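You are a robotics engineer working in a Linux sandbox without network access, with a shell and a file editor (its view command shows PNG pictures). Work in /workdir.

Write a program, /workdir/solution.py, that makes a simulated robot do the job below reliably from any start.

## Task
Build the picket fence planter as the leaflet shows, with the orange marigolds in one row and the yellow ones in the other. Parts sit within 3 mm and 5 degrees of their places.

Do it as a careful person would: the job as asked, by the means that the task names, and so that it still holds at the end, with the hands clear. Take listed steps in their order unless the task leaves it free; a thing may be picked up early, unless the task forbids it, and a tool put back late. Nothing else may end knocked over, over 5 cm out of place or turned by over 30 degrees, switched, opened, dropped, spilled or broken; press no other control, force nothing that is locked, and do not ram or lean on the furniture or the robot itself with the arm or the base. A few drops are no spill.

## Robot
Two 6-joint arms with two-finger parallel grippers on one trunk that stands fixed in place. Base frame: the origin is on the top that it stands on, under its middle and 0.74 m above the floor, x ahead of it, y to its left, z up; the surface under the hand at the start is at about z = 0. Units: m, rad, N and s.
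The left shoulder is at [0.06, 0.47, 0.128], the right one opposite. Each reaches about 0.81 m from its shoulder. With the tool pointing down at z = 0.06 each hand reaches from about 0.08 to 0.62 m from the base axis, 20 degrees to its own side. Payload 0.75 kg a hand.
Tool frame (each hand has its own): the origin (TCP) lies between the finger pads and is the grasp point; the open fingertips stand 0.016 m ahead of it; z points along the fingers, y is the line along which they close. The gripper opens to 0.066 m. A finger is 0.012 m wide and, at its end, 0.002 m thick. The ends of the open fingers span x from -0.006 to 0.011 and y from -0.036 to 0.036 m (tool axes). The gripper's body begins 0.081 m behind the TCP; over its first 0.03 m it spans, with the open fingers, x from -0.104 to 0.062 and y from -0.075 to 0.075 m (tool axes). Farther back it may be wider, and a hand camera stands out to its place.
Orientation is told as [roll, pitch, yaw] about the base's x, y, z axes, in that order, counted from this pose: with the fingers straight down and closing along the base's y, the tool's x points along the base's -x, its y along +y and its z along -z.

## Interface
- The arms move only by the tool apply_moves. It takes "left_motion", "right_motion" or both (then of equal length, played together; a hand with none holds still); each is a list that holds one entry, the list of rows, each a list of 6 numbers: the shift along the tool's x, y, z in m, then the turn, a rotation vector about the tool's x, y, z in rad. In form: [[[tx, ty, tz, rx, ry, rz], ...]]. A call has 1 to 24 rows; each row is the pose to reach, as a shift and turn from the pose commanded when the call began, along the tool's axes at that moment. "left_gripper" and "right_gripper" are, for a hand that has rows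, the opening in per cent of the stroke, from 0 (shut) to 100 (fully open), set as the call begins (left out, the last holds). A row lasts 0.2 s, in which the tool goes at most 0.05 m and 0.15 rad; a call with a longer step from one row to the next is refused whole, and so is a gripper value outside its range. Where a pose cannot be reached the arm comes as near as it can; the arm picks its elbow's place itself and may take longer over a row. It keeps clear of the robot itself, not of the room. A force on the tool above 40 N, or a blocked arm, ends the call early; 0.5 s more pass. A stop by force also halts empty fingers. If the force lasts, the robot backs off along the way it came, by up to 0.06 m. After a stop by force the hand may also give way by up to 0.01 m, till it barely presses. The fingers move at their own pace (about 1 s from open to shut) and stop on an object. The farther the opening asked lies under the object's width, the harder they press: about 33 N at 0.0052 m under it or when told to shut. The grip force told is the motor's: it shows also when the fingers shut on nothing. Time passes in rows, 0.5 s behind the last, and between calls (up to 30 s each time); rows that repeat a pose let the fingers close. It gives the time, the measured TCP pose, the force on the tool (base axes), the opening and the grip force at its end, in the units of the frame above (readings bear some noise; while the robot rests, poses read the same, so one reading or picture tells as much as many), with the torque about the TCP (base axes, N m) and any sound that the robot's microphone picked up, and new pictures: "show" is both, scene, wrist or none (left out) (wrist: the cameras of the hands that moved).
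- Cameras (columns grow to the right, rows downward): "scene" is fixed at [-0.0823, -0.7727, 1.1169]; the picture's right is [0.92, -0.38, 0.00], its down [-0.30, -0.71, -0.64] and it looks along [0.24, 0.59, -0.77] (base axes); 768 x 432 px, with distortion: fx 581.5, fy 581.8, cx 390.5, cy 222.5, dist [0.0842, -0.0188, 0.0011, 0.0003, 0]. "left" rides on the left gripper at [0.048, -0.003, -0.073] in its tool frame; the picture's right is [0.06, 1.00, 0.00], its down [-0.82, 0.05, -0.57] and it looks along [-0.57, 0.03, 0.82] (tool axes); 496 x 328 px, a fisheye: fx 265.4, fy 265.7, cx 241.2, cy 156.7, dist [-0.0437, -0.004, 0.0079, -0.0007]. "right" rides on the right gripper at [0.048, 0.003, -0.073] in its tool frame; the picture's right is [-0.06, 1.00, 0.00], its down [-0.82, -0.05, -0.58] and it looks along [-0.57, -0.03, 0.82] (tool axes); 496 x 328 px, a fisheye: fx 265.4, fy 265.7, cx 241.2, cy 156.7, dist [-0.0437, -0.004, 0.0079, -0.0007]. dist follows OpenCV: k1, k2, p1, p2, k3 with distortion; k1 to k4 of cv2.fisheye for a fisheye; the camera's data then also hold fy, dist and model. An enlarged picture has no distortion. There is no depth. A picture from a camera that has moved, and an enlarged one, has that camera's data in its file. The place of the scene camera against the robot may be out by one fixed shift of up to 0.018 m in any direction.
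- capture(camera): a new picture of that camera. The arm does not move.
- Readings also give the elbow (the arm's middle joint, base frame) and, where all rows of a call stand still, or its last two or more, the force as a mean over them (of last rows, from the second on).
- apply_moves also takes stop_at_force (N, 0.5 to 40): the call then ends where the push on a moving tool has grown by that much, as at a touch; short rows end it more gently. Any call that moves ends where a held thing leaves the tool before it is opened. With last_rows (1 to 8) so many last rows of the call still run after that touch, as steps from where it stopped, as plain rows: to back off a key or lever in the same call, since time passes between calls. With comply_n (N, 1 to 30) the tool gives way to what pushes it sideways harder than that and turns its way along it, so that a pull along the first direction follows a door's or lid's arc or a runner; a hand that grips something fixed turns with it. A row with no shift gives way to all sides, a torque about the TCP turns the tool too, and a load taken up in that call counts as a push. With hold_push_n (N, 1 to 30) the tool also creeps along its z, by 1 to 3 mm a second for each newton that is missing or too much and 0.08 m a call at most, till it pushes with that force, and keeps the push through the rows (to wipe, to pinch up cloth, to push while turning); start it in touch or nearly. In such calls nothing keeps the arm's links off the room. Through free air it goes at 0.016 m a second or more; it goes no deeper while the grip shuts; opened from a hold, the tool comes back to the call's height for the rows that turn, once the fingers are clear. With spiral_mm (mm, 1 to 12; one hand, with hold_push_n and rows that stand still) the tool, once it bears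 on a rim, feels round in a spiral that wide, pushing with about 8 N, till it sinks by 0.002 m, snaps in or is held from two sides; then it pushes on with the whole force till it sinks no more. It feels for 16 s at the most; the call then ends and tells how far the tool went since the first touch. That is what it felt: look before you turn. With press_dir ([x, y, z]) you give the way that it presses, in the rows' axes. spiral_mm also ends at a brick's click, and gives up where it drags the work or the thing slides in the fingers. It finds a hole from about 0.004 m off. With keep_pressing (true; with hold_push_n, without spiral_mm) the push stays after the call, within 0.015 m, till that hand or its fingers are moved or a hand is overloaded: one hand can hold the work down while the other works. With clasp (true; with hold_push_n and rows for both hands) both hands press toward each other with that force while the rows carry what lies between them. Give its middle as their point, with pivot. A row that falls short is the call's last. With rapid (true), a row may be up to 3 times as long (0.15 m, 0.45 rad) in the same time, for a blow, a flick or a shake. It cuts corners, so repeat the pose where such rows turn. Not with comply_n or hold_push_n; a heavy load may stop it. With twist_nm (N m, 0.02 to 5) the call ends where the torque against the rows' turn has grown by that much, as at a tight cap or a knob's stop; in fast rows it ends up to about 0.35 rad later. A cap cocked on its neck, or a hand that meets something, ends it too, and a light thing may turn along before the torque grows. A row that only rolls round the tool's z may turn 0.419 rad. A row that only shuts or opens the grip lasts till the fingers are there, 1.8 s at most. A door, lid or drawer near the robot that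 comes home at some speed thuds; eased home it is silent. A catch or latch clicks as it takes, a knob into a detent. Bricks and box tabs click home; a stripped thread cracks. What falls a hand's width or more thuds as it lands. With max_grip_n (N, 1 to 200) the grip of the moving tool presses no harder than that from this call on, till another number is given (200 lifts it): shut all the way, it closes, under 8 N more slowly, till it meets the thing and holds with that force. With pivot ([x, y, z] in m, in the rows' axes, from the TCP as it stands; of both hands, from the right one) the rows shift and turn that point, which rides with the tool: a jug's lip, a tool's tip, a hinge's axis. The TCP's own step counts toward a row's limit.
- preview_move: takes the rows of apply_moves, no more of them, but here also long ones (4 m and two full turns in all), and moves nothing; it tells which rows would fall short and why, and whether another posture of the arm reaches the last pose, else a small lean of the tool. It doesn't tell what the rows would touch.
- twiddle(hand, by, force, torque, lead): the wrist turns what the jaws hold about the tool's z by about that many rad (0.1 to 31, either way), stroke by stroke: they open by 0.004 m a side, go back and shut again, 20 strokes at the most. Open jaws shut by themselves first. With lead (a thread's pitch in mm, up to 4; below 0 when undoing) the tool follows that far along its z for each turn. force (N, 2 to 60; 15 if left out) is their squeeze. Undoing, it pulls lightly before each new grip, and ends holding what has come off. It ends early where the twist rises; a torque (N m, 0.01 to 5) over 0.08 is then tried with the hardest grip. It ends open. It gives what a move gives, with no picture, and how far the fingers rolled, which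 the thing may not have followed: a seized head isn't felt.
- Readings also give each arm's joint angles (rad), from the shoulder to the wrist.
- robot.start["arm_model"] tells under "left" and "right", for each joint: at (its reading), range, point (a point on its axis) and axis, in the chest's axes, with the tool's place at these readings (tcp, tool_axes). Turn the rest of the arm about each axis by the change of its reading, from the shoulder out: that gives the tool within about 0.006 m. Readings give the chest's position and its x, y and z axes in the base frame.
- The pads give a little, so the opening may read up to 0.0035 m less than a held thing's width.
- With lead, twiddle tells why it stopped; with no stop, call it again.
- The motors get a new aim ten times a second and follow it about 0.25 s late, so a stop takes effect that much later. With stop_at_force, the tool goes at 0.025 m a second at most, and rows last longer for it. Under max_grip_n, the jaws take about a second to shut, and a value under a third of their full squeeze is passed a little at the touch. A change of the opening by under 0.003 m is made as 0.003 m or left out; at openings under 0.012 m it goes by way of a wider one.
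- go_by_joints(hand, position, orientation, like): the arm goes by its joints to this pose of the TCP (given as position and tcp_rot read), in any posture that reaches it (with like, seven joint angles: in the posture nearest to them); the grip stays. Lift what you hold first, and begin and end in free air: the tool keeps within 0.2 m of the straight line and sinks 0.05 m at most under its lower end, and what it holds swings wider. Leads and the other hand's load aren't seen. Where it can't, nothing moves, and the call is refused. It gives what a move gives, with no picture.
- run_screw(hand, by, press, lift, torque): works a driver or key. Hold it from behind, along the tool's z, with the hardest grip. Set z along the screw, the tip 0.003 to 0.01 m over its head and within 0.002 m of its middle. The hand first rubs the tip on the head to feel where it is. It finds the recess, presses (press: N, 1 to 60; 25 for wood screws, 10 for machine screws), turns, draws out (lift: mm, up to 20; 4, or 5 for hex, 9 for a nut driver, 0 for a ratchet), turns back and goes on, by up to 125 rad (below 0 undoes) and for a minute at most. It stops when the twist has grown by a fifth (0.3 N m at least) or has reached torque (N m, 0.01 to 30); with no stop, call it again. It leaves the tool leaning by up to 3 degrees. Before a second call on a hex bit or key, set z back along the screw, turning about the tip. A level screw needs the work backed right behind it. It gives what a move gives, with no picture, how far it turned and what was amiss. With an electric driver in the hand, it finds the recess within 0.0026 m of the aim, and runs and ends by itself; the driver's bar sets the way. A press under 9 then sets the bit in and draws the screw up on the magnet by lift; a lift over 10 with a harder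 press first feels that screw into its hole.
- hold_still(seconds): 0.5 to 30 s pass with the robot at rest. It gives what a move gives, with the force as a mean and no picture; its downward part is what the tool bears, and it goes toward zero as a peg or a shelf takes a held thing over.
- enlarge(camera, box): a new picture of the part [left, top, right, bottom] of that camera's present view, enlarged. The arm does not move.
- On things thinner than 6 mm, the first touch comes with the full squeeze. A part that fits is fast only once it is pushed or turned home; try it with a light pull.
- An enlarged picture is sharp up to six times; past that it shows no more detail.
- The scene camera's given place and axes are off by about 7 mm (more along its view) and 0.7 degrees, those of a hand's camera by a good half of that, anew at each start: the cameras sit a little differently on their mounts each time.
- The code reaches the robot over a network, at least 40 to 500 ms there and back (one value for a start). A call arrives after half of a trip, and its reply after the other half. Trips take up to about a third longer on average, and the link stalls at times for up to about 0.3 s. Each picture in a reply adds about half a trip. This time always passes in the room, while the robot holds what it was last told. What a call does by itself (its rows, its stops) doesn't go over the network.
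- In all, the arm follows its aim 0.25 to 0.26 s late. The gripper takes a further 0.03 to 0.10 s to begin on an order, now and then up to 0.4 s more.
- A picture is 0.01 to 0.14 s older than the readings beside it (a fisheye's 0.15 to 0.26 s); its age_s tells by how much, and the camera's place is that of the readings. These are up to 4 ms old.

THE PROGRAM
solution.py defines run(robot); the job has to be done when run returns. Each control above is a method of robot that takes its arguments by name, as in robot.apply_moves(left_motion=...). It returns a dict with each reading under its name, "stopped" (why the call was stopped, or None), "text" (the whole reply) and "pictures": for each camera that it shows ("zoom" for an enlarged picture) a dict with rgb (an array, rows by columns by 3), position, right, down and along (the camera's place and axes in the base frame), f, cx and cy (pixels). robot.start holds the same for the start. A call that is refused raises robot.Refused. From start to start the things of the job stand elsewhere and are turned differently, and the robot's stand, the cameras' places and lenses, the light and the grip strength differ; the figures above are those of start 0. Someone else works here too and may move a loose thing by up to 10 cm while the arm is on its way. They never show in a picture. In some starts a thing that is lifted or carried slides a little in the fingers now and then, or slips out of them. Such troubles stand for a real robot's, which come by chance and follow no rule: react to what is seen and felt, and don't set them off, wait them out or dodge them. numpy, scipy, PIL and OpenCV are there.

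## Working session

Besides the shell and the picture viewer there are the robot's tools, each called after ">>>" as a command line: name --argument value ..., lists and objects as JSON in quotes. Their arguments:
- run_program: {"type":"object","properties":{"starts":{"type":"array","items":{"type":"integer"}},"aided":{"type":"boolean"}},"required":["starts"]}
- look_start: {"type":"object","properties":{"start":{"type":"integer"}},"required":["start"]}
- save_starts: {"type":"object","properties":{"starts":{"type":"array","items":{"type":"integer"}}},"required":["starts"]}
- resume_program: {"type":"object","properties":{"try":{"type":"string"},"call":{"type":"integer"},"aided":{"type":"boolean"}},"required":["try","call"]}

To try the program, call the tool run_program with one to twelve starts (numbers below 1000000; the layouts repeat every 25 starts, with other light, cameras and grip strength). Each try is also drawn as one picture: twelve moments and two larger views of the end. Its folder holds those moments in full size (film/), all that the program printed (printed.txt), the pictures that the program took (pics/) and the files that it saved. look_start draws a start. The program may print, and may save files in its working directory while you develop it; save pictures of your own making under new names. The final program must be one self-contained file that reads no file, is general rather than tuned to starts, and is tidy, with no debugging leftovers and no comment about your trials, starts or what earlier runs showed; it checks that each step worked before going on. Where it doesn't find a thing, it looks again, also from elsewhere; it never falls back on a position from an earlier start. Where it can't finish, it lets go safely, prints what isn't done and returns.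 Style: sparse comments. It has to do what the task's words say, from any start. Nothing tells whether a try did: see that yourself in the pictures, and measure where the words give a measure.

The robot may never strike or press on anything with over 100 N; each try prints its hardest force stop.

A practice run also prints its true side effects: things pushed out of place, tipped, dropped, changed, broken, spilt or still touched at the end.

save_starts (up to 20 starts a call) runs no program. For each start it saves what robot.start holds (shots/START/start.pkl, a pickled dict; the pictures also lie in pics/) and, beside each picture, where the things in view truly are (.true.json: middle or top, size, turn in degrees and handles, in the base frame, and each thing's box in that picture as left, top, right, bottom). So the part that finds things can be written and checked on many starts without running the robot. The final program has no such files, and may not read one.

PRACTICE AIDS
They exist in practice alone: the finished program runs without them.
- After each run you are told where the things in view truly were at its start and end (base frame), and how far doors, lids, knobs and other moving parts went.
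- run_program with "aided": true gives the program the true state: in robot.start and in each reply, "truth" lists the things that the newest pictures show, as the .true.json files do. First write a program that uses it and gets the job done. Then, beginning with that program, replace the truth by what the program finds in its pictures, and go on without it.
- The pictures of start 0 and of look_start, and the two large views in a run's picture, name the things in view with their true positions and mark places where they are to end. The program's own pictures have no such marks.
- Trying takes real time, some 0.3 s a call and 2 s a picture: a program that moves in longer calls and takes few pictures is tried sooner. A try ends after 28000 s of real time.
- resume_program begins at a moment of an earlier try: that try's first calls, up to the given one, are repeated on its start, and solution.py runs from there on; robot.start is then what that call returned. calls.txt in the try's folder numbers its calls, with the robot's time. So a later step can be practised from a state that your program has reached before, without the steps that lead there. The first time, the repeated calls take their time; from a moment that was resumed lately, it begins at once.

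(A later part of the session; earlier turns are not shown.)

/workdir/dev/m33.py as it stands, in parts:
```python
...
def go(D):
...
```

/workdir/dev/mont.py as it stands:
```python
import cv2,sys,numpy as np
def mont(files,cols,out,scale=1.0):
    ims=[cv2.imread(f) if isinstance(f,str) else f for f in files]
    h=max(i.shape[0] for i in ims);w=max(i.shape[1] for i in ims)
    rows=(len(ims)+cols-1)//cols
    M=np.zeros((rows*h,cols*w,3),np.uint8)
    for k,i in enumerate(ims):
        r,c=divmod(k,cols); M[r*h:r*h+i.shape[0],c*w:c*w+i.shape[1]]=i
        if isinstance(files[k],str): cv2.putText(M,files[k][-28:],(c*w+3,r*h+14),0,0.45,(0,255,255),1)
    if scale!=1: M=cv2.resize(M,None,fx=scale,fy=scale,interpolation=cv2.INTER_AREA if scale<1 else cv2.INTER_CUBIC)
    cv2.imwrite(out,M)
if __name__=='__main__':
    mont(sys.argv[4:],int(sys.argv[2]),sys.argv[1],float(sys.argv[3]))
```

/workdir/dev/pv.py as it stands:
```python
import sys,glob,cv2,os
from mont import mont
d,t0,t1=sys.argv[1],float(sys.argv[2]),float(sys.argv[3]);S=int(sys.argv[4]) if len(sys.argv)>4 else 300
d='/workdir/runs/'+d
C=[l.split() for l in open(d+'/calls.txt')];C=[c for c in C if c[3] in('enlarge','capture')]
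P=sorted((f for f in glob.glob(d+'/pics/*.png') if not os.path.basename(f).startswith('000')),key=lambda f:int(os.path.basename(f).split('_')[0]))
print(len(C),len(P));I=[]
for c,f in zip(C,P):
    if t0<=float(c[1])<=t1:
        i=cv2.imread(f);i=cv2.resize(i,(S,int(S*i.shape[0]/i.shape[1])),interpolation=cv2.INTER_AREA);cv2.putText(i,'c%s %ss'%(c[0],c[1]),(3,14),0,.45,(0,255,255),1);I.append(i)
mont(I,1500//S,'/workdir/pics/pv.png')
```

>>> run_program --starts '[201,202,203,204,205,206,207,208,209,210,211,212]'

```text
start 201: the program ran to its end; ended at 1700 s after 997 calls; force stops 0; side effects: none; picture: runs/049_start201/film.png
truly, at the start (base frame, m): planter base middle [0.454, -0.055, 0.035], turned 44.0 degrees; stem block middle [0.233, -0.079, 0.018], turned -15.0 degrees; long fence panel middle [0.47, 0.277, 0.043], turned -66.0 degrees; long fence panel middle [0.521, 0.299, 0.043], turned -66.0 degrees; short fence panel middle [0.354, -0.359, 0.043], turned -98.0 degrees; short fence panel middle [0.409, -0.366, 0.043], turned -98.0 degrees; plastic marigold middle [0.12, 0.051, 0.011], turned 158.0 degrees; plastic marigold middle [0.251, 0.038, 0.01], turned 67.0 degrees; plastic marigold middle [0.471, 0.111, 0.033], turned -98.0 degrees; plastic marigold middle [0.508, -0.231, 0.01], turned -163.0 degrees; plastic marigold middle [0.517, -0.285, 0.011], turned 23.0 degrees; plastic marigold middle [0.159, -0.212, 0.011], turned 57.0 degrees; flower stand middle [0.345, 0.115, 0.02], turned 0.0 degrees; flower stand middle [0.345, -0.215, 0.02], turned 0.0 degrees; long panel holder middle [0.495, 0.288, 0.01], turned -66.0 degrees; short panel holder middle [0.382, -0.362, 0.01], turned -98.0 degrees
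truly, at the end (base frame, m): planter base middle [0.455, -0.054, 0.035], turned 43.0 degrees; stem block middle [0.455, -0.054, 0.03], turned 43.0 degrees; long fence panel middle [0.484, -0.083, 0.047], turned 43.0 degrees; long fence panel middle [0.427, -0.022, 0.047], turned -137.0 degrees; short fence panel middle [0.393, -0.113, 0.047], turned -47.0 degrees; short fence panel middle [0.518, 0.006, 0.047], turned 134.0 degrees; plastic marigold middle [0.491, 0.001, 0.067], turned 44.0 degrees; plastic marigold middle [0.496, -0.039, 0.082], turned 43.0 degrees; plastic marigold middle [0.452, -0.036, 0.067], turned 32.0 degrees; plastic marigold middle [0.424, -0.109, 0.082], turned 83.0 degrees; plastic marigold middle [0.419, -0.068, 0.067], turned 43.0 degrees; plastic marigold middle [0.461, -0.074, 0.082], turned -155.0 degrees; short panel holder middle [0.381, -0.363, 0.01], turned -98.0 degrees; flower stand middle [0.345, -0.215, 0.02], turned 0.0 degrees; long panel holder middle [0.494, 0.288, 0.01], turned -66.0 degrees; flower stand middle [0.345, 0.115, 0.02], turned 0.0 degrees
Setback: the left arm stopped: stopped in row 6 (left hand): the held thing left the tool; the commanded pose is now the measured one
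Setback: the yellow marigold is not seen in the hand

start 202: the program ran to its end; ended at 1699 s after 939 calls; force stops 0; side effects: none; picture: runs/049_start202/film.png
truly, at the start (base frame, m): planter base middle [0.398, -0.065, 0.035], turned 131.0 degrees; stem block middle [0.09, -0.106, 0.018], turned -167.0 degrees; long fence panel middle [0.322, 0.26, 0.043], turned -90.0 degrees; long fence panel middle [0.378, 0.26, 0.043], turned -90.0 degrees; short fence panel middle [0.339, -0.324, 0.043], turned -89.0 degrees; short fence panel middle [0.395, -0.323, 0.043], turned -89.0 degrees; plastic marigold middle [0.145, 0.214, 0.011], turned -11.0 degrees; plastic marigold middle [0.191, 0.013, 0.01], turned -22.0 degrees; plastic marigold middle [0.478, 0.217, 0.011], turned -71.0 degrees; plastic marigold middle [0.274, -0.145, 0.01], turned 154.0 degrees; plastic marigold middle [0.471, -0.433, 0.011], turned -78.0 degrees; plastic marigold middle [0.527, -0.133, 0.01], turned 152.0 degrees; flower stand middle [0.295, 0.115, 0.02], turned 0.0 degrees; long panel holder middle [0.35, 0.26, 0.01], turned -90.0 degrees; flower stand middle [0.295, -0.215, 0.02], turned 0.0 degrees; short panel holder middle [0.367, -0.324, 0.01], turned -89.0 degrees
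truly, at the end (base frame, m): planter base middle [0.4, -0.067, 0.035], turned 131.0 degrees; stem block middle [0.401, -0.068, 0.03], turned 131.0 degrees; long fence panel middle [0.367, -0.095, 0.047], turned -50.0 degrees; long fence panel middle [0.432, -0.041, 0.047], turned 131.0 degrees; short fence panel middle [0.343, -0.001, 0.047], turned 40.0 degrees; short fence panel middle [0.456, -0.134, 0.047], turned 41.0 degrees; plastic marigold middle [0.348, -0.034, 0.067], turned 77.0 degrees; plastic marigold middle [0.42, -0.064, 0.082], turned 43.0 degrees; plastic marigold middle [0.382, -0.07, 0.067], turned 106.0 degrees; plastic marigold middle [0.456, -0.106, 0.082], turned -81.0 degrees; plastic marigold middle [0.415, -0.108, 0.067], turned 94.0 degrees; plastic marigold middle [0.39, -0.031, 0.082], turned 154.0 degrees; short panel holder middle [0.368, -0.324, 0.01], turned -90.0 degrees; long panel holder middle [0.35, 0.26, 0.01], turned -90.0 degrees; flower stand middle [0.295, -0.215, 0.02], turned 0.0 degrees; stock carton middle [0.67, -0.57, 0.055], turned -93.0 degrees
Setback: the stem block is not where it was

start 203: the program ran to its end; ended at 1685 s after 918 calls; force stops 0; side effects: none; picture: runs/049_start203/film.png
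truly, at the start (base frame, m): planter base middle [0.4, -0.05, 0.035], turned -90.0 degrees; stem block middle [0.293, -0.055, 0.018], turned -83.0 degrees; long fence panel middle [0.283, 0.291, 0.043], turned -105.0 degrees; long fence panel middle [0.337, 0.277, 0.043], turned -105.0 degrees; short fence panel middle [0.347, -0.367, 0.043], turned -89.0 degrees; short fence panel middle [0.403, -0.366, 0.043], turned -89.0 degrees; plastic marigold middle [0.19, -0.085, 0.012], turned -53.0 degrees; plastic marigold middle [0.6, 0.204, 0.011], turned -45.0 degrees; plastic marigold middle [0.476, -0.101, 0.018], turned 86.0 degrees; plastic marigold middle [0.237, -0.327, 0.011], turned 170.0 degrees; plastic marigold middle [0.459, -0.345, 0.02], turned 113.0 degrees; plastic marigold middle [0.408, -0.108, 0.023], turned -175.0 degrees; flower stand middle [0.345, 0.115, 0.02], turned 0.0 degrees; flower stand middle [0.371, -0.2, 0.02], turned -5.0 degrees; long panel holder middle [0.31, 0.284, 0.01], turned -105.0 degrees; short panel holder middle [0.375, -0.367, 0.01], turned -89.0 degrees
truly, at the end (base frame, m): planter base middle [0.402, -0.053, 0.035], turned -90.0 degrees; stem block middle [0.402, -0.053, 0.03], turned -89.0 degrees; long fence panel middle [0.36, -0.053, 0.047], turned 90.0 degrees; long fence panel middle [0.444, -0.053, 0.047], turned 90.0 degrees; short fence panel middle [0.401, 0.035, 0.047], turned -180.0 degrees; short fence panel middle [0.402, -0.139, 0.047], turned 0.0 degrees; plastic marigold middle [0.386, 0.007, 0.067], turned 72.0 degrees; plastic marigold middle [0.42, -0.118, 0.082], turned 59.0 degrees; plastic marigold middle [0.387, -0.093, 0.067], turned 171.0 degrees; plastic marigold middle [0.419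, -0.068, 0.082], turned 93.0 degrees; plastic marigold middle [0.386, -0.043, 0.067], turned 105.0 degrees; plastic marigold middle [0.42, -0.018, 0.082], turned -90.0 degrees; short panel holder middle [0.378, -0.367, 0.01], turned -89.0 degrees; long panel holder middle [0.314, 0.283, 0.01], turned -105.0 degrees; flower stand middle [0.371, -0.2, 0.02], turned -5.0 degrees; flower stand middle [0.345, 0.115, 0.02], turned 0.0 degrees

start 204: the program ran to its end; ended at 1431 s after 872 calls; force stops 0; side effects: none; picture: runs/049_start204/film.png
truly, at the start (base frame, m): planter base middle [0.389, -0.158, 0.035], turned -86.0 degrees; stem block middle [0.239, -0.129, 0.018], turned -107.0 degrees; long fence panel middle [0.336, 0.177, 0.043], turned -126.0 degrees; long fence panel middle [0.381, 0.144, 0.043], turned -126.0 degrees; short fence panel middle [0.457, -0.431, 0.043], turned -79.0 degrees; short fence panel middle [0.511, -0.42, 0.043], turned -79.0 degrees; plastic marigold middle [0.493, 0.048, 0.011], turned 119.0 degrees; plastic marigold middle [0.528, -0.227, 0.011], turned 21.0 degrees; plastic marigold middle [0.548, -0.103, 0.012], turned -163.0 degrees; plastic marigold middle [0.093, -0.221, 0.011], turned -12.0 degrees; plastic marigold middle [0.509, -0.325, 0.011], turned -129.0 degrees; plastic marigold middle [0.241, -0.5, 0.01], turned 69.0 degrees; flower stand middle [0.345, -0.315, 0.02], turned 0.0 degrees; flower stand middle [0.345, 0.015, 0.02], turned 0.0 degrees; long panel holder middle [0.359, 0.161, 0.01], turned -126.0 degrees; short panel holder middle [0.484, -0.426, 0.01], turned -79.0 degrees
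truly, at the end (base frame, m): planter base middle [0.389, -0.158, 0.035], turned -86.0 degrees; stem block middle [0.389, -0.159, 0.03], turned 94.0 degrees; long fence panel middle [0.348, -0.161, 0.047], turned -86.0 degrees; long fence panel middle [0.432, -0.155, 0.047], turned -86.0 degrees; short fence panel middle [0.383, -0.071, 0.047], turned 4.0 degrees; short fence panel middle [0.396, -0.245, 0.047], turned 4.0 degrees; plastic marigold middle [0.366, -0.099, 0.067], turned 39.0 degrees; plastic marigold middle [0.412, -0.223, 0.082], turned 78.0 degrees; plastic marigold middle [0.373, -0.147, 0.067], turned 93.0 degrees; plastic marigold middle [0.409, -0.172, 0.082], turned 96.0 degrees; plastic marigold middle [0.377, -0.197, 0.067], turned 94.0 degrees; plastic marigold middle [0.403, -0.122, 0.082], turned 94.0 degrees; flower stand middle [0.345, -0.315, 0.02], turned 0.0 degrees; short panel holder middle [0.489, -0.425, 0.01], turned -78.0 degrees; long panel holder middle [0.359, 0.161, 0.01], turned -126.0 degrees

start 205: the program ran to its end; ended at 1397 s after 864 calls; force stops 0; side effects: none; picture: runs/049_start205/film.png
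truly, at the start (base frame, m): planter base middle [0.298, -0.054, 0.035], turned -77.0 degrees; stem block middle [0.141, -0.027, 0.018], turned -71.0 degrees; long fence panel middle [0.272, 0.26, 0.043], turned -90.0 degrees; long fence panel middle [0.328, 0.26, 0.043], turned -90.0 degrees; short fence panel middle [0.268, -0.367, 0.043], turned -88.0 degrees; short fence panel middle [0.324, -0.365, 0.043], turned -88.0 degrees; plastic marigold middle [0.205, 0.188, 0.011], turned 152.0 degrees; plastic marigold middle [0.391, 0.169, 0.011], turned 146.0 degrees; plastic marigold middle [0.126, 0.213, 0.011], turned 105.0 degrees; plastic marigold middle [0.449, -0.122, 0.011], turned 6.0 degrees; plastic marigold middle [0.337, -0.451, 0.011], turned 39.0 degrees; plastic marigold middle [0.062, -0.229, 0.01], turned -12.0 degrees; flower stand middle [0.245, 0.115, 0.02], turned 0.0 degrees; long panel holder middle [0.3, 0.26, 0.01], turned -90.0 degrees; flower stand middle [0.245, -0.215, 0.02], turned 0.0 degrees; leaflet middle [0.594, 0.038, 0.133], turned -90.0 degrees
truly, at the end (base frame, m): planter base middle [0.299, -0.053, 0.035], turned -77.0 degrees; stem block middle [0.299, -0.053, 0.03], turned 103.0 degrees; long fence panel middle [0.341, -0.044, 0.047], turned 103.0 degrees; long fence panel middle [0.258, -0.063, 0.047], turned -77.0 degrees; short fence panel middle [0.279, 0.032, 0.047], turned 13.0 degrees; short fence panel middle [0.319, -0.137, 0.047], turned -167.0 degrees; plastic marigold middle [0.267, 0.001, 0.067], turned -54.0 degrees; plastic marigold middle [0.309, -0.015, 0.082], turned -23.0 degrees; plastic marigold middle [0.292, -0.092, 0.067], turned 103.0 degrees; plastic marigold middle [0.332, -0.112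, 0.082], turned -169.0 degrees; plastic marigold middle [0.281, -0.046, 0.067], turned 116.0 degrees; plastic marigold middle [0.318, -0.059, 0.082], turned 89.0 degrees; short panel holder middle [0.301, -0.365, 0.01], turned -88.0 degrees; long panel holder middle [0.3, 0.26, 0.01], turned -90.0 degrees; flower stand middle [0.245, -0.215, 0.02], turned 0.0 degrees; stock carton middle [0.62, -0.57, 0.055], turned -93.0 degrees

start 206: the program ran to its end; ended at 1479 s after 911 calls; force stops 0; side effects: none; picture: runs/049_start206/film.png
truly, at the start (base frame, m): planter base middle [0.438, -0.058, 0.035], turned 7.0 degrees; stem block middle [0.285, -0.036, 0.018], turned 88.0 degrees; long fence panel middle [0.418, 0.267, 0.043], turned -70.0 degrees; long fence panel middle [0.47, 0.286, 0.043], turned -70.0 degrees; short fence panel middle [0.369, -0.318, 0.043], turned -116.0 degrees; short fence panel middle [0.42, -0.342, 0.043], turned -116.0 degrees; plastic marigold middle [0.24, 0.223, 0.012], turned 141.0 degrees; plastic marigold middle [0.135, -0.021, 0.01], turned 16.0 degrees; plastic marigold middle [0.513, 0.061, 0.011], turned 175.0 degrees; plastic marigold middle [0.526, -0.173, 0.011], turned 7.0 degrees; plastic marigold middle [0.125, -0.222, 0.011], turned -129.0 degrees; plastic marigold middle [0.551, -0.332, 0.01], turned 102.0 degrees; flower stand middle [0.345, -0.215, 0.02], turned 0.0 degrees; flower stand middle [0.345, 0.115, 0.02], turned 0.0 degrees; long panel holder middle [0.444, 0.277, 0.01], turned -70.0 degrees; short panel holder middle [0.395, -0.33, 0.01], turned -116.0 degrees
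truly, at the end (base frame, m): planter base middle [0.439, -0.056, 0.035], turned 7.0 degrees; stem block middle [0.44, -0.056, 0.03], turned 7.0 degrees; long fence panel middle [0.445, -0.097, 0.047], turned -173.0 degrees; long fence panel middle [0.435, -0.015, 0.047], turned 7.0 degrees; short fence panel middle [0.352, -0.067, 0.047], turned -83.0 degrees; short fence panel middle [0.526, -0.045, 0.047], turned -83.0 degrees; plastic marigold middle [0.449, -0.039, 0.067], turned 6.0 degrees; plastic marigold middle [0.482, -0.068, 0.082], turned -11.0 degrees; plastic marigold middle [0.5, -0.033, 0.067], turned 49.0 degrees; plastic marigold middle [0.382, -0.081, 0.082], turned 81.0 degrees; plastic marigold middle [0.399, -0.042, 0.067], turned 101.0 degrees; plastic marigold middle [0.427, -0.075, 0.082], turned -173.0 degrees; short panel holder middle [0.397, -0.331, 0.01], turned -117.0 degrees; long panel holder middle [0.444, 0.277, 0.01], turned -70.0 degrees; flower stand middle [0.345, -0.215, 0.02], turned 0.0 degrees; flower stand middle [0.345, 0.115, 0.02], turned 0.0 degrees

start 207: the program ran to its end; ended at 1617 s after 903 calls; force stops 0; side effects: none; picture: runs/049_start207/film.png
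truly, at the start (base frame, m): planter base middle [0.461, -0.051, 0.035], turned -122.0 degrees; stem block middle [0.296, -0.096, 0.018], turned -96.0 degrees; long fence panel middle [0.247, 0.281, 0.043], turned -123.0 degrees; long fence panel middle [0.294, 0.25, 0.043], turned -123.0 degrees; short fence panel middle [0.459, -0.357, 0.043], turned -84.0 degrees; short fence panel middle [0.515, -0.351, 0.043], turned -84.0 degrees; plastic marigold middle [0.17, -0.089, 0.012], turned 122.0 degrees; plastic marigold middle [0.287, 0.029, 0.01], turned -93.0 degrees; plastic marigold middle [0.215, 0.079, 0.011], turned -130.0 degrees; plastic marigold middle [0.52, -0.214, 0.01], turned -79.0 degrees; plastic marigold middle [0.178, -0.357, 0.011], turned 52.0 degrees; plastic marigold middle [0.116, -0.201, 0.011], turned 64.0 degrees; flower stand middle [0.307, 0.123, 0.02], turned -4.0 degrees; flower stand middle [0.35, -0.22, 0.02], turned 3.0 degrees; long panel holder middle [0.27, 0.265, 0.01], turned -123.0 degrees; short panel holder middle [0.487, -0.354, 0.01], turned -84.0 degrees
truly, at the end (base frame, m): planter base middle [0.462, -0.05, 0.035], turned -122.0 degrees; stem block middle [0.462, -0.051, 0.03], turned -122.0 degrees; long fence panel middle [0.428, -0.028, 0.047], turned -122.0 degrees; long fence panel middle [0.498, -0.072, 0.047], turned -122.0 degrees; short fence panel middle [0.508, 0.023, 0.047], turned 148.0 degrees; short fence panel middle [0.417, -0.124, 0.047], turned 148.0 degrees; plastic marigold middle [0.484, 0.012, 0.067], turned 58.0 degrees; plastic marigold middle [0.445, -0.111, 0.082], turned 41.0 degrees; plastic marigold middle [0.429, -0.074, 0.067], turned 147.0 degrees; plastic marigold middle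 [0.498, -0.026, 0.082], turned -122.0 degrees; plastic marigold middle [0.457, -0.03, 0.067], turned 108.0 degrees; plastic marigold middle [0.471, -0.068, 0.082], turned 60.0 degrees; long panel holder middle [0.271, 0.265, 0.01], turned -123.0 degrees; short panel holder middle [0.492, -0.354, 0.01], turned -84.0 degrees; flower stand middle [0.349, -0.22, 0.02], turned 2.0 degrees; flower stand middle [0.307, 0.123, 0.02], turned -4.0 degrees

start 208: the program ran to its end; ended at 1808 s after 885 calls; force stops 0; side effects: none; picture: runs/049_start208/film.png
truly, at the start (base frame, m): planter base middle [0.426, -0.001, 0.035], turned 155.0 degrees; stem block middle [0.225, -0.012, 0.018], turned 133.0 degrees; long fence panel middle [0.301, 0.335, 0.043], turned -92.0 degrees; long fence panel middle [0.357, 0.332, 0.043], turned -92.0 degrees; short fence panel middle [0.356, -0.292, 0.043], turned -104.0 degrees; short fence panel middle [0.411, -0.306, 0.043], turned -104.0 degrees; plastic marigold middle [0.142, 0.21, 0.011], turned 122.0 degrees; plastic marigold middle [0.497, 0.385, 0.01], turned 21.0 degrees; plastic marigold middle [0.466, 0.161, 0.011], turned 103.0 degrees; plastic marigold middle [0.21, -0.356, 0.01], turned 13.0 degrees; plastic marigold middle [0.43, -0.152, 0.011], turned 12.0 degrees; plastic marigold middle [0.221, -0.223, 0.01], turned 70.0 degrees; flower stand middle [0.295, 0.165, 0.02], turned 0.0 degrees; flower stand middle [0.295, -0.165, 0.02], turned 0.0 degrees; long panel holder middle [0.329, 0.333, 0.01], turned -92.0 degrees; short panel holder middle [0.383, -0.299, 0.01], turned -104.0 degrees
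truly, at the end (base frame, m): planter base middle [0.427, -0.001, 0.035], turned 155.0 degrees; stem block middle [0.426, 0.0, 0.03], turned 155.0 degrees; long fence panel middle [0.41, -0.039, 0.047], turned -25.0 degrees; long fence panel middle [0.445, 0.037, 0.047], turned 155.0 degrees; short fence panel middle [0.348, 0.037, 0.047], turned -115.0 degrees; short fence panel middle [0.507, -0.037, 0.047], turned 65.0 degrees; plastic marigold middle [0.41, -0.01, 0.067], turned 102.0 degrees; plastic marigold middle [0.443, 0.012, 0.082], turned 9.0 degrees; plastic marigold middle [0.36, 0.01, 0.067], turned 62.0 degrees; plastic marigold middle [0.402, 0.03, 0.082], turned 79.0 degrees; plastic marigold middle [0.452, -0.029, 0.067], turned -179.0 degrees; plastic marigold middle [0.493, -0.012, 0.082], turned 137.0 degrees; long panel holder middle [0.332, 0.333, 0.01], turned -93.0 degrees; short panel holder middle [0.383, -0.299, 0.01], turned -105.0 degrees; flower stand middle [0.295, 0.165, 0.02], turned 0.0 degrees; flower stand middle [0.295, -0.165, 0.02], turned 0.0 degrees

start 209: the program ran to its end; ended at 1771 s after 974 calls; force stops 0; side effects: none; picture: runs/049_start209/film.png
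truly, at the start (base frame, m): planter base middle [0.347, 0.012, 0.035], turned -89.0 degrees; stem block middle [0.223, -0.004, 0.018], turned -71.0 degrees; long fence panel middle [0.411, 0.358, 0.043], turned -114.0 degrees; long fence panel middle [0.462, 0.334, 0.043], turned -114.0 degrees; short fence panel middle [0.444, -0.299, 0.043], turned -89.0 degrees; short fence panel middle [0.5, -0.297, 0.043], turned -89.0 degrees; plastic marigold middle [0.269, 0.169, 0.091], turned 44.0 degrees; plastic marigold middle [0.472, -0.018, 0.011], turned -152.0 degrees; plastic marigold middle [0.225, 0.302, 0.011], turned 80.0 degrees; plastic marigold middle [0.287, -0.364, 0.011], turned 127.0 degrees; plastic marigold middle [0.305, -0.259, 0.011], turned -104.0 degrees; plastic marigold middle [0.476, -0.136, 0.011], turned -165.0 degrees; flower stand middle [0.285, 0.171, 0.02], turned 7.0 degrees; flower stand middle [0.295, -0.165, 0.02], turned 0.0 degrees; long panel holder middle [0.436, 0.346, 0.01], turned -114.0 degrees; short panel holder middle [0.472, -0.298, 0.01], turned -89.0 degrees
truly, at the end (base frame, m): planter base middle [0.348, 0.009, 0.035], turned -89.0 degrees; stem block middle [0.347, 0.009, 0.03], turned 90.0 degrees; long fence panel middle [0.306, 0.008, 0.047], turned 91.0 degrees; long fence panel middle [0.39, 0.01, 0.047], turned -89.0 degrees; short fence panel middle [0.347, 0.096, 0.047], turned -179.0 degrees; short fence panel middle [0.349, -0.077, 0.047], turned -179.0 degrees; plastic marigold middle [0.328, 0.023, 0.067], turned -161.0 degrees; plastic marigold middle [0.364, 0.044, 0.082], turned -16.0 degrees; plastic marigold middle [0.331, 0.074, 0.067], turned 80.0 degrees; plastic marigold middle [0.364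, -0.001, 0.082], turned 84.0 degrees; plastic marigold middle [0.332, -0.027, 0.067], turned 69.0 degrees; plastic marigold middle [0.366, -0.051, 0.082], turned 161.0 degrees; long panel holder middle [0.438, 0.345, 0.01], turned -114.0 degrees; short panel holder middle [0.473, -0.298, 0.01], turned -89.0 degrees; flower stand middle [0.295, -0.165, 0.02], turned 0.0 degrees; flower stand middle [0.285, 0.171, 0.02], turned 7.0 degrees

start 210: the program ran to its end; ended at 1581 s after 916 calls; force stops 0; side effects: none; picture: runs/049_start210/film.png
truly, at the start (base frame, m): planter base middle [0.435, -0.122, 0.035], turned 155.0 degrees; stem block middle [0.258, -0.097, 0.018], turned 81.0 degrees; long fence panel middle [0.322, 0.21, 0.043], turned -90.0 degrees; long fence panel middle [0.378, 0.21, 0.043], turned -90.0 degrees; short fence panel middle [0.3, -0.42, 0.043], turned -77.0 degrees; short fence panel middle [0.355, -0.407, 0.043], turned -77.0 degrees; plastic marigold middle [0.133, -0.222, 0.011], turned -79.0 degrees; plastic marigold middle [0.21, 0.214, 0.01], turned 179.0 degrees; plastic marigold middle [0.609, 0.235, 0.011], turned -68.0 degrees; plastic marigold middle [0.105, -0.124, 0.011], turned -114.0 degrees; plastic marigold middle [0.198, -0.353, 0.011], turned -97.0 degrees; plastic marigold middle [0.471, -0.332, 0.011], turned 178.0 degrees; flower stand middle [0.295, 0.065, 0.02], turned 0.0 degrees; long panel holder middle [0.35, 0.21, 0.01], turned -90.0 degrees; flower stand middle [0.295, -0.265, 0.02], turned 0.0 degrees; short panel holder middle [0.327, -0.414, 0.01], turned -77.0 degrees
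truly, at the end (base frame, m): planter base middle [0.436, -0.121, 0.035], turned 155.0 degrees; stem block middle [0.435, -0.122, 0.03], turned -26.0 degrees; long fence panel middle [0.419, -0.159, 0.047], turned 155.0 degrees; long fence panel middle [0.454, -0.084, 0.047], turned -25.0 degrees; short fence panel middle [0.515, -0.159, 0.047], turned 65.0 degrees; short fence panel middle [0.357, -0.084, 0.047], turned 65.0 degrees; plastic marigold middle [0.374, -0.11, 0.067], turned 175.0 degrees; plastic marigold middle [0.456, -0.113, 0.082], turned -26.0 degrees; plastic marigold middle [0.417, -0.134, 0.067], turned -10.0 degrees; plastic marigold middle [0.502, -0.134, 0.082], turned 169.0 degrees; plastic marigold middle [0.462, -0.156, 0.067], turned 161.0 degrees; plastic marigold middle [0.411, -0.092, 0.082], turned 64.0 degrees; short panel holder middle [0.329, -0.413, 0.01], turned -77.0 degrees; flower stand middle [0.295, -0.265, 0.02], turned 0.0 degrees; long panel holder middle [0.351, 0.21, 0.01], turned -90.0 degrees

start 211: the program ran to its end; ended at 1678 s after 852 calls; force stops 0; side effects: none; picture: runs/049_start211/film.png
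truly, at the start (base frame, m): planter base middle [0.35, 0.0, 0.035], turned -90.0 degrees; stem block middle [0.199, -0.029, 0.018], turned -135.0 degrees; long fence panel middle [0.284, 0.293, 0.043], turned -74.0 degrees; long fence panel middle [0.338, 0.309, 0.043], turned -74.0 degrees; short fence panel middle [0.321, -0.327, 0.043], turned -78.0 degrees; short fence panel middle [0.376, -0.316, 0.043], turned -78.0 degrees; plastic marigold middle [0.14, 0.278, 0.011], turned -19.0 degrees; plastic marigold middle [0.208, 0.126, 0.01], turned 65.0 degrees; plastic marigold middle [0.474, 0.13, 0.011], turned -115.0 degrees; plastic marigold middle [0.237, -0.314, 0.01], turned -167.0 degrees; plastic marigold middle [0.114, -0.204, 0.011], turned 11.0 degrees; plastic marigold middle [0.482, -0.115, 0.011], turned -32.0 degrees; long panel holder middle [0.311, 0.301, 0.01], turned -74.0 degrees; flower stand middle [0.295, -0.165, 0.02], turned 0.0 degrees; flower stand middle [0.295, 0.165, 0.02], turned 0.0 degrees; leaflet middle [0.648, 0.009, 0.133], turned -89.0 degrees
truly, at the end (base frame, m): planter base middle [0.351, -0.004, 0.035], turned -90.0 degrees; stem block middle [0.352, -0.003, 0.03], turned 90.0 degrees; long fence panel middle [0.393, -0.004, 0.047], turned -90.0 degrees; long fence panel middle [0.31, -0.004, 0.047], turned -91.0 degrees; short fence panel middle [0.351, 0.083, 0.047], turned 180.0 degrees; short fence panel middle [0.351, -0.09, 0.047], turned 0.0 degrees; plastic marigold middle [0.337, 0.009, 0.067], turned 91.0 degrees; plastic marigold middle [0.371, 0.032, 0.082], turned -5.0 degrees; plastic marigold middle [0.336, -0.042, 0.067], turned 107.0 degrees; plastic marigold middle [0.37, -0.018, 0.082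], turned 110.0 degrees; plastic marigold middle [0.337, 0.061, 0.067], turned 87.0 degrees; plastic marigold middle [0.37, -0.068, 0.082], turned 57.0 degrees; short panel holder middle [0.351, -0.321, 0.01], turned -79.0 degrees; long panel holder middle [0.311, 0.301, 0.01], turned -74.0 degrees; flower stand middle [0.295, 0.165, 0.02], turned 0.0 degrees; flower stand middle [0.295, -0.165, 0.02], turned 0.0 degrees

start 212: the program ran to its end; ended at 1661 s after 1013 calls; force stops 0; side effects: none; picture: runs/049_start212/film.png
truly, at the start (base frame, m): planter base middle [0.4, -0.15, 0.035], turned -90.0 degrees; stem block middle [0.28, -0.136, 0.018], turned -92.0 degrees; long fence panel middle [0.424, 0.2, 0.043], turned -85.0 degrees; long fence panel middle [0.48, 0.205, 0.043], turned -85.0 degrees; short fence panel middle [0.308, -0.468, 0.043], turned -96.0 degrees; short fence panel middle [0.364, -0.474, 0.043], turned -96.0 degrees; plastic marigold middle [0.227, 0.095, 0.012], turned 116.0 degrees; plastic marigold middle [0.498, -0.1, 0.016], turned 67.0 degrees; plastic marigold middle [0.514, 0.014, 0.011], turned 70.0 degrees; plastic marigold middle [0.147, -0.181, 0.011], turned -158.0 degrees; plastic marigold middle [0.533, -0.427, 0.011], turned 89.0 degrees; plastic marigold middle [0.372, -0.266, 0.01], turned 108.0 degrees; flower stand middle [0.345, 0.015, 0.02], turned 0.0 degrees; long panel holder middle [0.452, 0.203, 0.01], turned -85.0 degrees; flower stand middle [0.337, -0.318, 0.02], turned -1.0 degrees; short panel holder middle [0.336, -0.471, 0.01], turned -96.0 degrees
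truly, at the end (base frame, m): planter base middle [0.401, -0.152, 0.035], turned -90.0 degrees; stem block middle [0.4, -0.152, 0.03], turned 90.0 degrees; long fence panel middle [0.443, -0.152, 0.047], turned -90.0 degrees; long fence panel middle [0.36, -0.152, 0.047], turned -90.0 degrees; short fence panel middle [0.401, -0.239, 0.047], turned -180.0 degrees; short fence panel middle [0.401, -0.064, 0.047], turned 0.0 degrees; plastic marigold middle [0.382, -0.092, 0.067], turned 0.0 degrees; plastic marigold middle [0.419, -0.162, 0.082], turned 57.0 degrees; plastic marigold middle [0.381, -0.14, 0.067], turned 55.0 degrees; plastic marigold middle [0.417, -0.217, 0.082], turned 64.0 degrees; plastic marigold middle [0.381, -0.192, 0.067], turned 105.0 degrees; plastic marigold middle [0.418, -0.117, 0.082], turned 18.0 degrees; short panel holder middle [0.337, -0.471, 0.01], turned -96.0 degrees; flower stand middle [0.337, -0.318, 0.02], turned -1.0 degrees; long panel holder middle [0.453, 0.203, 0.01], turned -86.0 degrees
Setback: the yellow marigold is not seen in the hand
Setback: the yellow marigold is not seen in the hand
Setback: the yellow marigold is not seen in the hand
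Setback: the yellow marigold is not seen in the hand
```

```bash
cd /workdir && cp solution.py old/solution_049.py && cd dev && cat > m49.py <<'EOF'
from m33 import go
D={
201:("455 -54 455 -54 484 -83 427 -22 393 -113 518 6",43,43,"491 1 67 496 -39 82 452 -36 67 424 -109 82 419 -68 67 461 -74 82"),
202:("400 -67 401 -68 367 -95 432 -41 343 -1 456 -134",131,131,"348 -34 67 420 -64 82 382 -70 67 456 -106 82 415 -108 67 390 -31 82"),
203:("402 -53 402 -53 360 -53 444 -53 401 35 402 -139",-90,-89,"386 7 67 420 -118 82 387 -93 67 419 -68 82 386 -43 67 420 -18 82"),
204:("389 -158 389 -159 348 -161 432 -155 383 -71 396 -245",-86,94,"366 -99 67 412 -223 82 373 -147 67 409 -172 82 377 -197 67 403 -122 82"),
205:("299 -53 299 -53 341 -44 258 -63 279 32 319 -137",-77,103,"267 1 67 309 -15 82 292 -92 67 332 -112 82 281 -46 67 318 -59 82"),
206:("439 -56 440 -56 445 -97 435 -15 352 -67 526 -45",7,7,"449 -39 67 482 -68 82 500 -33 67 382 -81 82 399 -42 67 427 -75 82"),
207:("462 -50 462 -51 428 -28 498 -72 508 23 417 -124",-122,-122,"484 12 67 445 -111 82 429 -74 67 498 -26 82 457 -30 67 471 -68 82"),
208:("427 -1 426 0 410 -39 445 37 348 37 507 -37",155,155,"410 -10 67 443 12 82 360 10 67 402 30 82 452 -29 67 493 -12 82"),
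209:("348 9 347 9 306 8 390 10 347 96 349 -77",-89,90,"328 23 67 364 44 82 331 74 67 364 -1 82 332 -27 67 366 -51 82"),
210:("436 -121 435 -122 419 -159 454 -84 515 -159 357 -84",155,-26,"374 -110 67 456 -113 82 417 -134 67 502 -134 82 462 -156 67 411 -92 82"),
211:("351 -4 352 -3 393 -4 310 -4 351 83 351 -90",-90,90,"337 9 67 371 32 82 336 -42 67 370 -18 82 337 61 67 370 -68 82"),
212:("401 -152 400 -152 443 -152 360 -152 401 -239 401 -64",-90,90,"382 -92 67 419 -162 82 381 -140 67 417 -217 82 381 -192 67 418 -117 82"),
}
if __name__=="__main__": go(D)
EOF
python m49.py; (timeout 250 python recal.py 049 201 202 203 204 205 206 > /tmp/a.txt 2>&1 & timeout 250 python recal.py 049 207 208 209 210 211 212 > /tmp/b.txt 2>&1; wait) ; tail -n 7 /tmp/a.txt /tmp/b.txt; ls ../runs/049_start212/film
```

```text
201 block/panels max 1.1 rows ok True orange [2.4 2.4 3.1] yellow [2.4 3.6 3.4] [[-2.7, -2.4], [1.4, -3.1], [2.9, -1.2]]
202 block/panels max 1.5 rows ok True orange [2.8 2.6 3.1] yellow [2.5 2.7 3. ] [[-2.2, -2.0], [-2.6, 1.6]]
203 block/panels max 0.8 rows ok True orange [2.9 2.9 3. ] yellow [3.3 3.4 3.1] [[2.6, 2.1], [2.6, 2.2], [2.6, 1.7]]
204 block/panels max 1.2 rows ok True orange [3.3 2.5 2.2] yellow [1.9 2.2 2.6] [[-3.2, -0.6]]
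205 block/panels max 1.0 rows ok True orange [2.8 2.7 2.4] yellow [3.  2.1 2.1] [[-2.6, 1.5]]
206 block/panels max 1.1 rows ok True orange [3.  2.1 2.5] yellow [2.2 2.1 1.9] []
207 block/panels max 1.0 rows ok True orange [2.3 2.4 2.7] yellow [3.6 1.6 3.1] [[-2.3, 2.8], [-2.3, 2.1]]
208 block/panels max 1.5 rows ok True orange [2.6 2.8 3. ] yellow [2.6 2.2 3.1] [[2.0, -2.3]]
209 block/panels max 1.0 rows ok True orange [2.8 2.4 2.4] yellow [2.3 3.1 2.5] [[2.5, -1.8]]
210 block/panels max 1.3 rows ok True orange [2.6 3.  3. ] yellow [2.8 1.9 2.4] [[3.0, 0.2], [2.8, -1.1]]
211 block/panels max 1.1 rows ok True orange [2.9 2.4 2.4] yellow [2.8 2.2 3.3] [[1.8, -2.7]]
212 block/panels max 1.2 rows ok True orange [2.7 2.7 2.6] yellow [2.7 1.8 3.1] [[-2.6, 1.7]]
2.665670801975919 0.28462604867100094
==> /tmp/a.txt <==
  File "/workdir/dev/recal.py", line 6, in recal
    d='/workdir/runs/%s_start%d'%(run,n);b=Builder(Saved(n));sc=b.scene
                                                   ~~~~~^^^
  File "/workdir/dev/recal.py", line 4, in __init__
    def __init__(s,n): s.start=pickle.load(open('/workdir/shots/%d/start.pkl'%n,'rb'))
                                           ~~~~^^^^^^^^^^^^^^^^^^^^^^^^^^^^^^^^^^^^^^
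FileNotFoundError: [Errno 2] No such file or directory: '/workdir/shots/201/start.pkl'

==> /tmp/b.txt <==
  File "/workdir/dev/recal.py", line 6, in recal
    d='/workdir/runs/%s_start%d'%(run,n);b=Builder(Saved(n));sc=b.scene
                                                   ~~~~~^^^
  File "/workdir/dev/recal.py", line 4, in __init__
    def __init__(s,n): s.start=pickle.load(open('/workdir/shots/%d/start.pkl'%n,'rb'))
                                           ~~~~^^^^^^^^^^^^^^^^^^^^^^^^^^^^^^^^^^^^^^
FileNotFoundError: [Errno 2] No such file or directory: '/workdir/shots/207/start.pkl'
00_0s.png
01_52s.png
02_96s.png
03_176s.png
04_280s.png
05_388s.png
06_597s.png
07_781s.png
08_965s.png
09_1189s.png
10_1393s.png
11_1661s.png
```

>>> save_starts --starts '[201,202,203,204,205,206,207,208,209,210,211,212]'

```text
shots/201: start.pkl, pics/000_scene.true.json, pics/000_right.true.json, pics/000_left.true.json
shots/202: start.pkl, pics/000_scene.true.json, pics/000_right.true.json, pics/000_left.true.json
shots/203: start.pkl, pics/000_scene.true.json, pics/000_right.true.json, pics/000_left.true.json
shots/204: start.pkl, pics/000_scene.true.json, pics/000_right.true.json, pics/000_left.true.json
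shots/205: start.pkl, pics/000_scene.true.json, pics/000_right.true.json, pics/000_left.true.json
shots/206: start.pkl, pics/000_scene.true.json, pics/000_right.true.json, pics/000_left.true.json
shots/207: start.pkl, pics/000_scene.true.json, pics/000_right.true.json, pics/000_left.true.json
shots/208: start.pkl, pics/000_scene.true.json, pics/000_right.true.json, pics/000_left.true.json
shots/209: start.pkl, pics/000_scene.true.json, pics/000_right.true.json, pics/000_left.true.json
shots/210: start.pkl, pics/000_scene.true.json, pics/000_right.true.json, pics/000_left.true.json
shots/211: start.pkl, pics/000_scene.true.json, pics/000_right.true.json, pics/000_left.true.json
shots/212: start.pkl, pics/000_scene.true.json, pics/000_right.true.json, pics/000_left.true.json
```

```bash
cd /workdir/dev; (timeout 500 python recal.py 049 201 202 203 204 205 206 > /tmp/a.txt 2>&1 & timeout 500 python recal.py 049 207 208 209 210 211 212 > /tmp/b.txt 2>&1; wait) ; cut -c1-110 /tmp/a.txt /tmp/b.txt; python pv.py 049_start212 900 1400 125
```

```text
201 ['997', '1699.5'] st1 pl0 lo1 sh1 fl0 fl0 lo0 lo0 sh0 sh1 or3 or3 or3 ye2 ye3 ye2 worst [np.float64(1.0), 
202 ['939', '1698.7'] st1 pl0 lo1 sh0 fl0 fl0 lo1 lo1 sh0 sh1 or1 or4 or2 ye1 ye4 ye2 worst [np.float64(1.8), 
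203 ['918', '1685.3'] st0 pl0 lo1 sh0 fl0 fl1 lo1 lo1 sh0 sh0 or1 or3 or2 ye2 ye2 ye1 worst [np.float64(0.7), 
204 ['872', '1431.1'] st0 pl1 lo1 sh1 fl0 fl0 lo0 lo0 sh1 sh0 or3 or3 or2 ye1 ye5 ye1 worst [np.float64(1.3), 
205 ['864', '1397.3'] st1 le2 pl1 lo2 fl1 fl1 lo2 lo1 sh0 sh0 or1 or3 or4 ye3 ye4 ye3 worst [np.float64(0.7), 
206 ['911', '1479.4'] st0 pl1 lo1 sh0 fl0 fl1 lo1 lo1 sh0 sh1 or2 or4 or2 ye3 ye2 ye4 worst [np.float64(1.3), 
207 ['903', '1616.7'] st0 pl1 lo1 sh0 fl1 fl0 lo0 lo1 sh0 sh0 or2 or1 or1 ye3 ye3 ye2 worst [np.float64(1.2), 
208 ['885', '1808.2'] st1 pl0 lo1 sh1 fl0 fl0 lo0 lo1 sh1 sh1 or2 or3 or2 ye4 ye3 ye2 worst [np.float64(0.8), 
209 ['974', '1770.9'] st0 pl0 lo1 sh1 fl1 fl1 lo0 lo1 sh1 sh0 or1 or1 or3 ye2 ye1 ye2 worst [np.float64(1.6), 
210 ['916', '1581.0'] st0 pl0 lo0 sh0 fl0 fl0 lo0 lo0 sh1 sh0 or2 or2 or2 ye4 ye2 ye2 worst [np.float64(1.5), 
211 ['852', '1678.1'] st0 pl1 lo0 sh0 fl0 fl0 lo0 lo0 sh0 sh0 or3 or1 or1 ye3 ye2 ye1 worst [np.float64(0.7), 
212 ['1013', '1660.7'] st1 pl1 lo0 sh0 fl0 fl1 lo0 lo1 sh1 sh0 or5 or2 or4 ye3 ye4 ye6 worst [np.float64(1.2),
193 193
```

View /workdir/pics/pv.png

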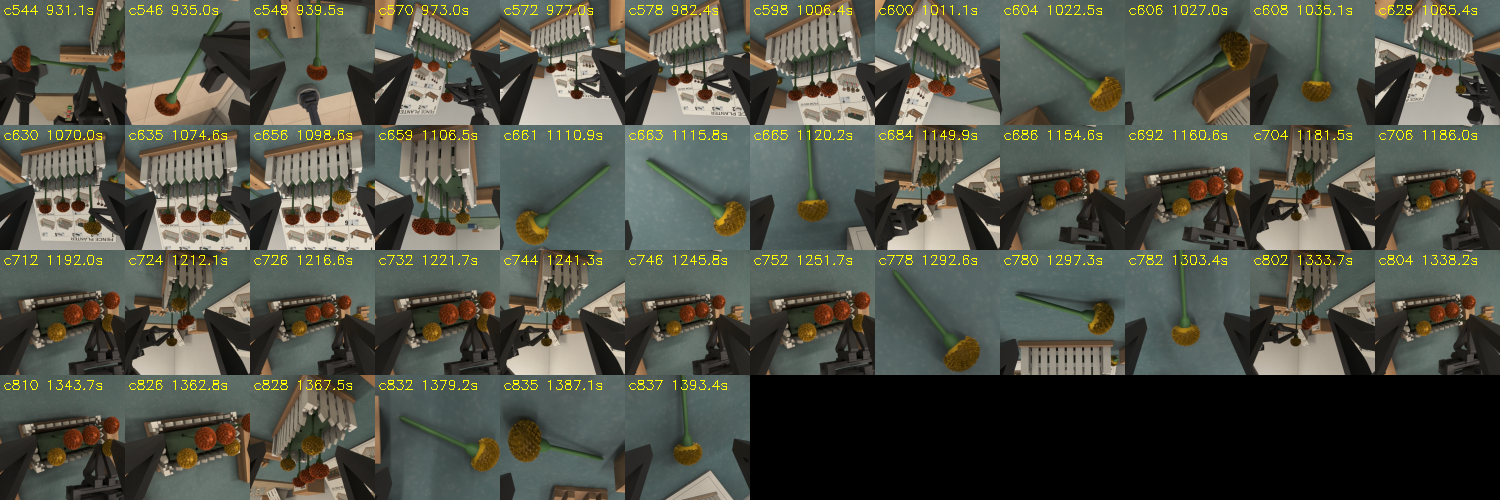

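```bash
cd /workdir/dev; python pv.py 049_start212 1145 1195 480
```

```text
193 193
```

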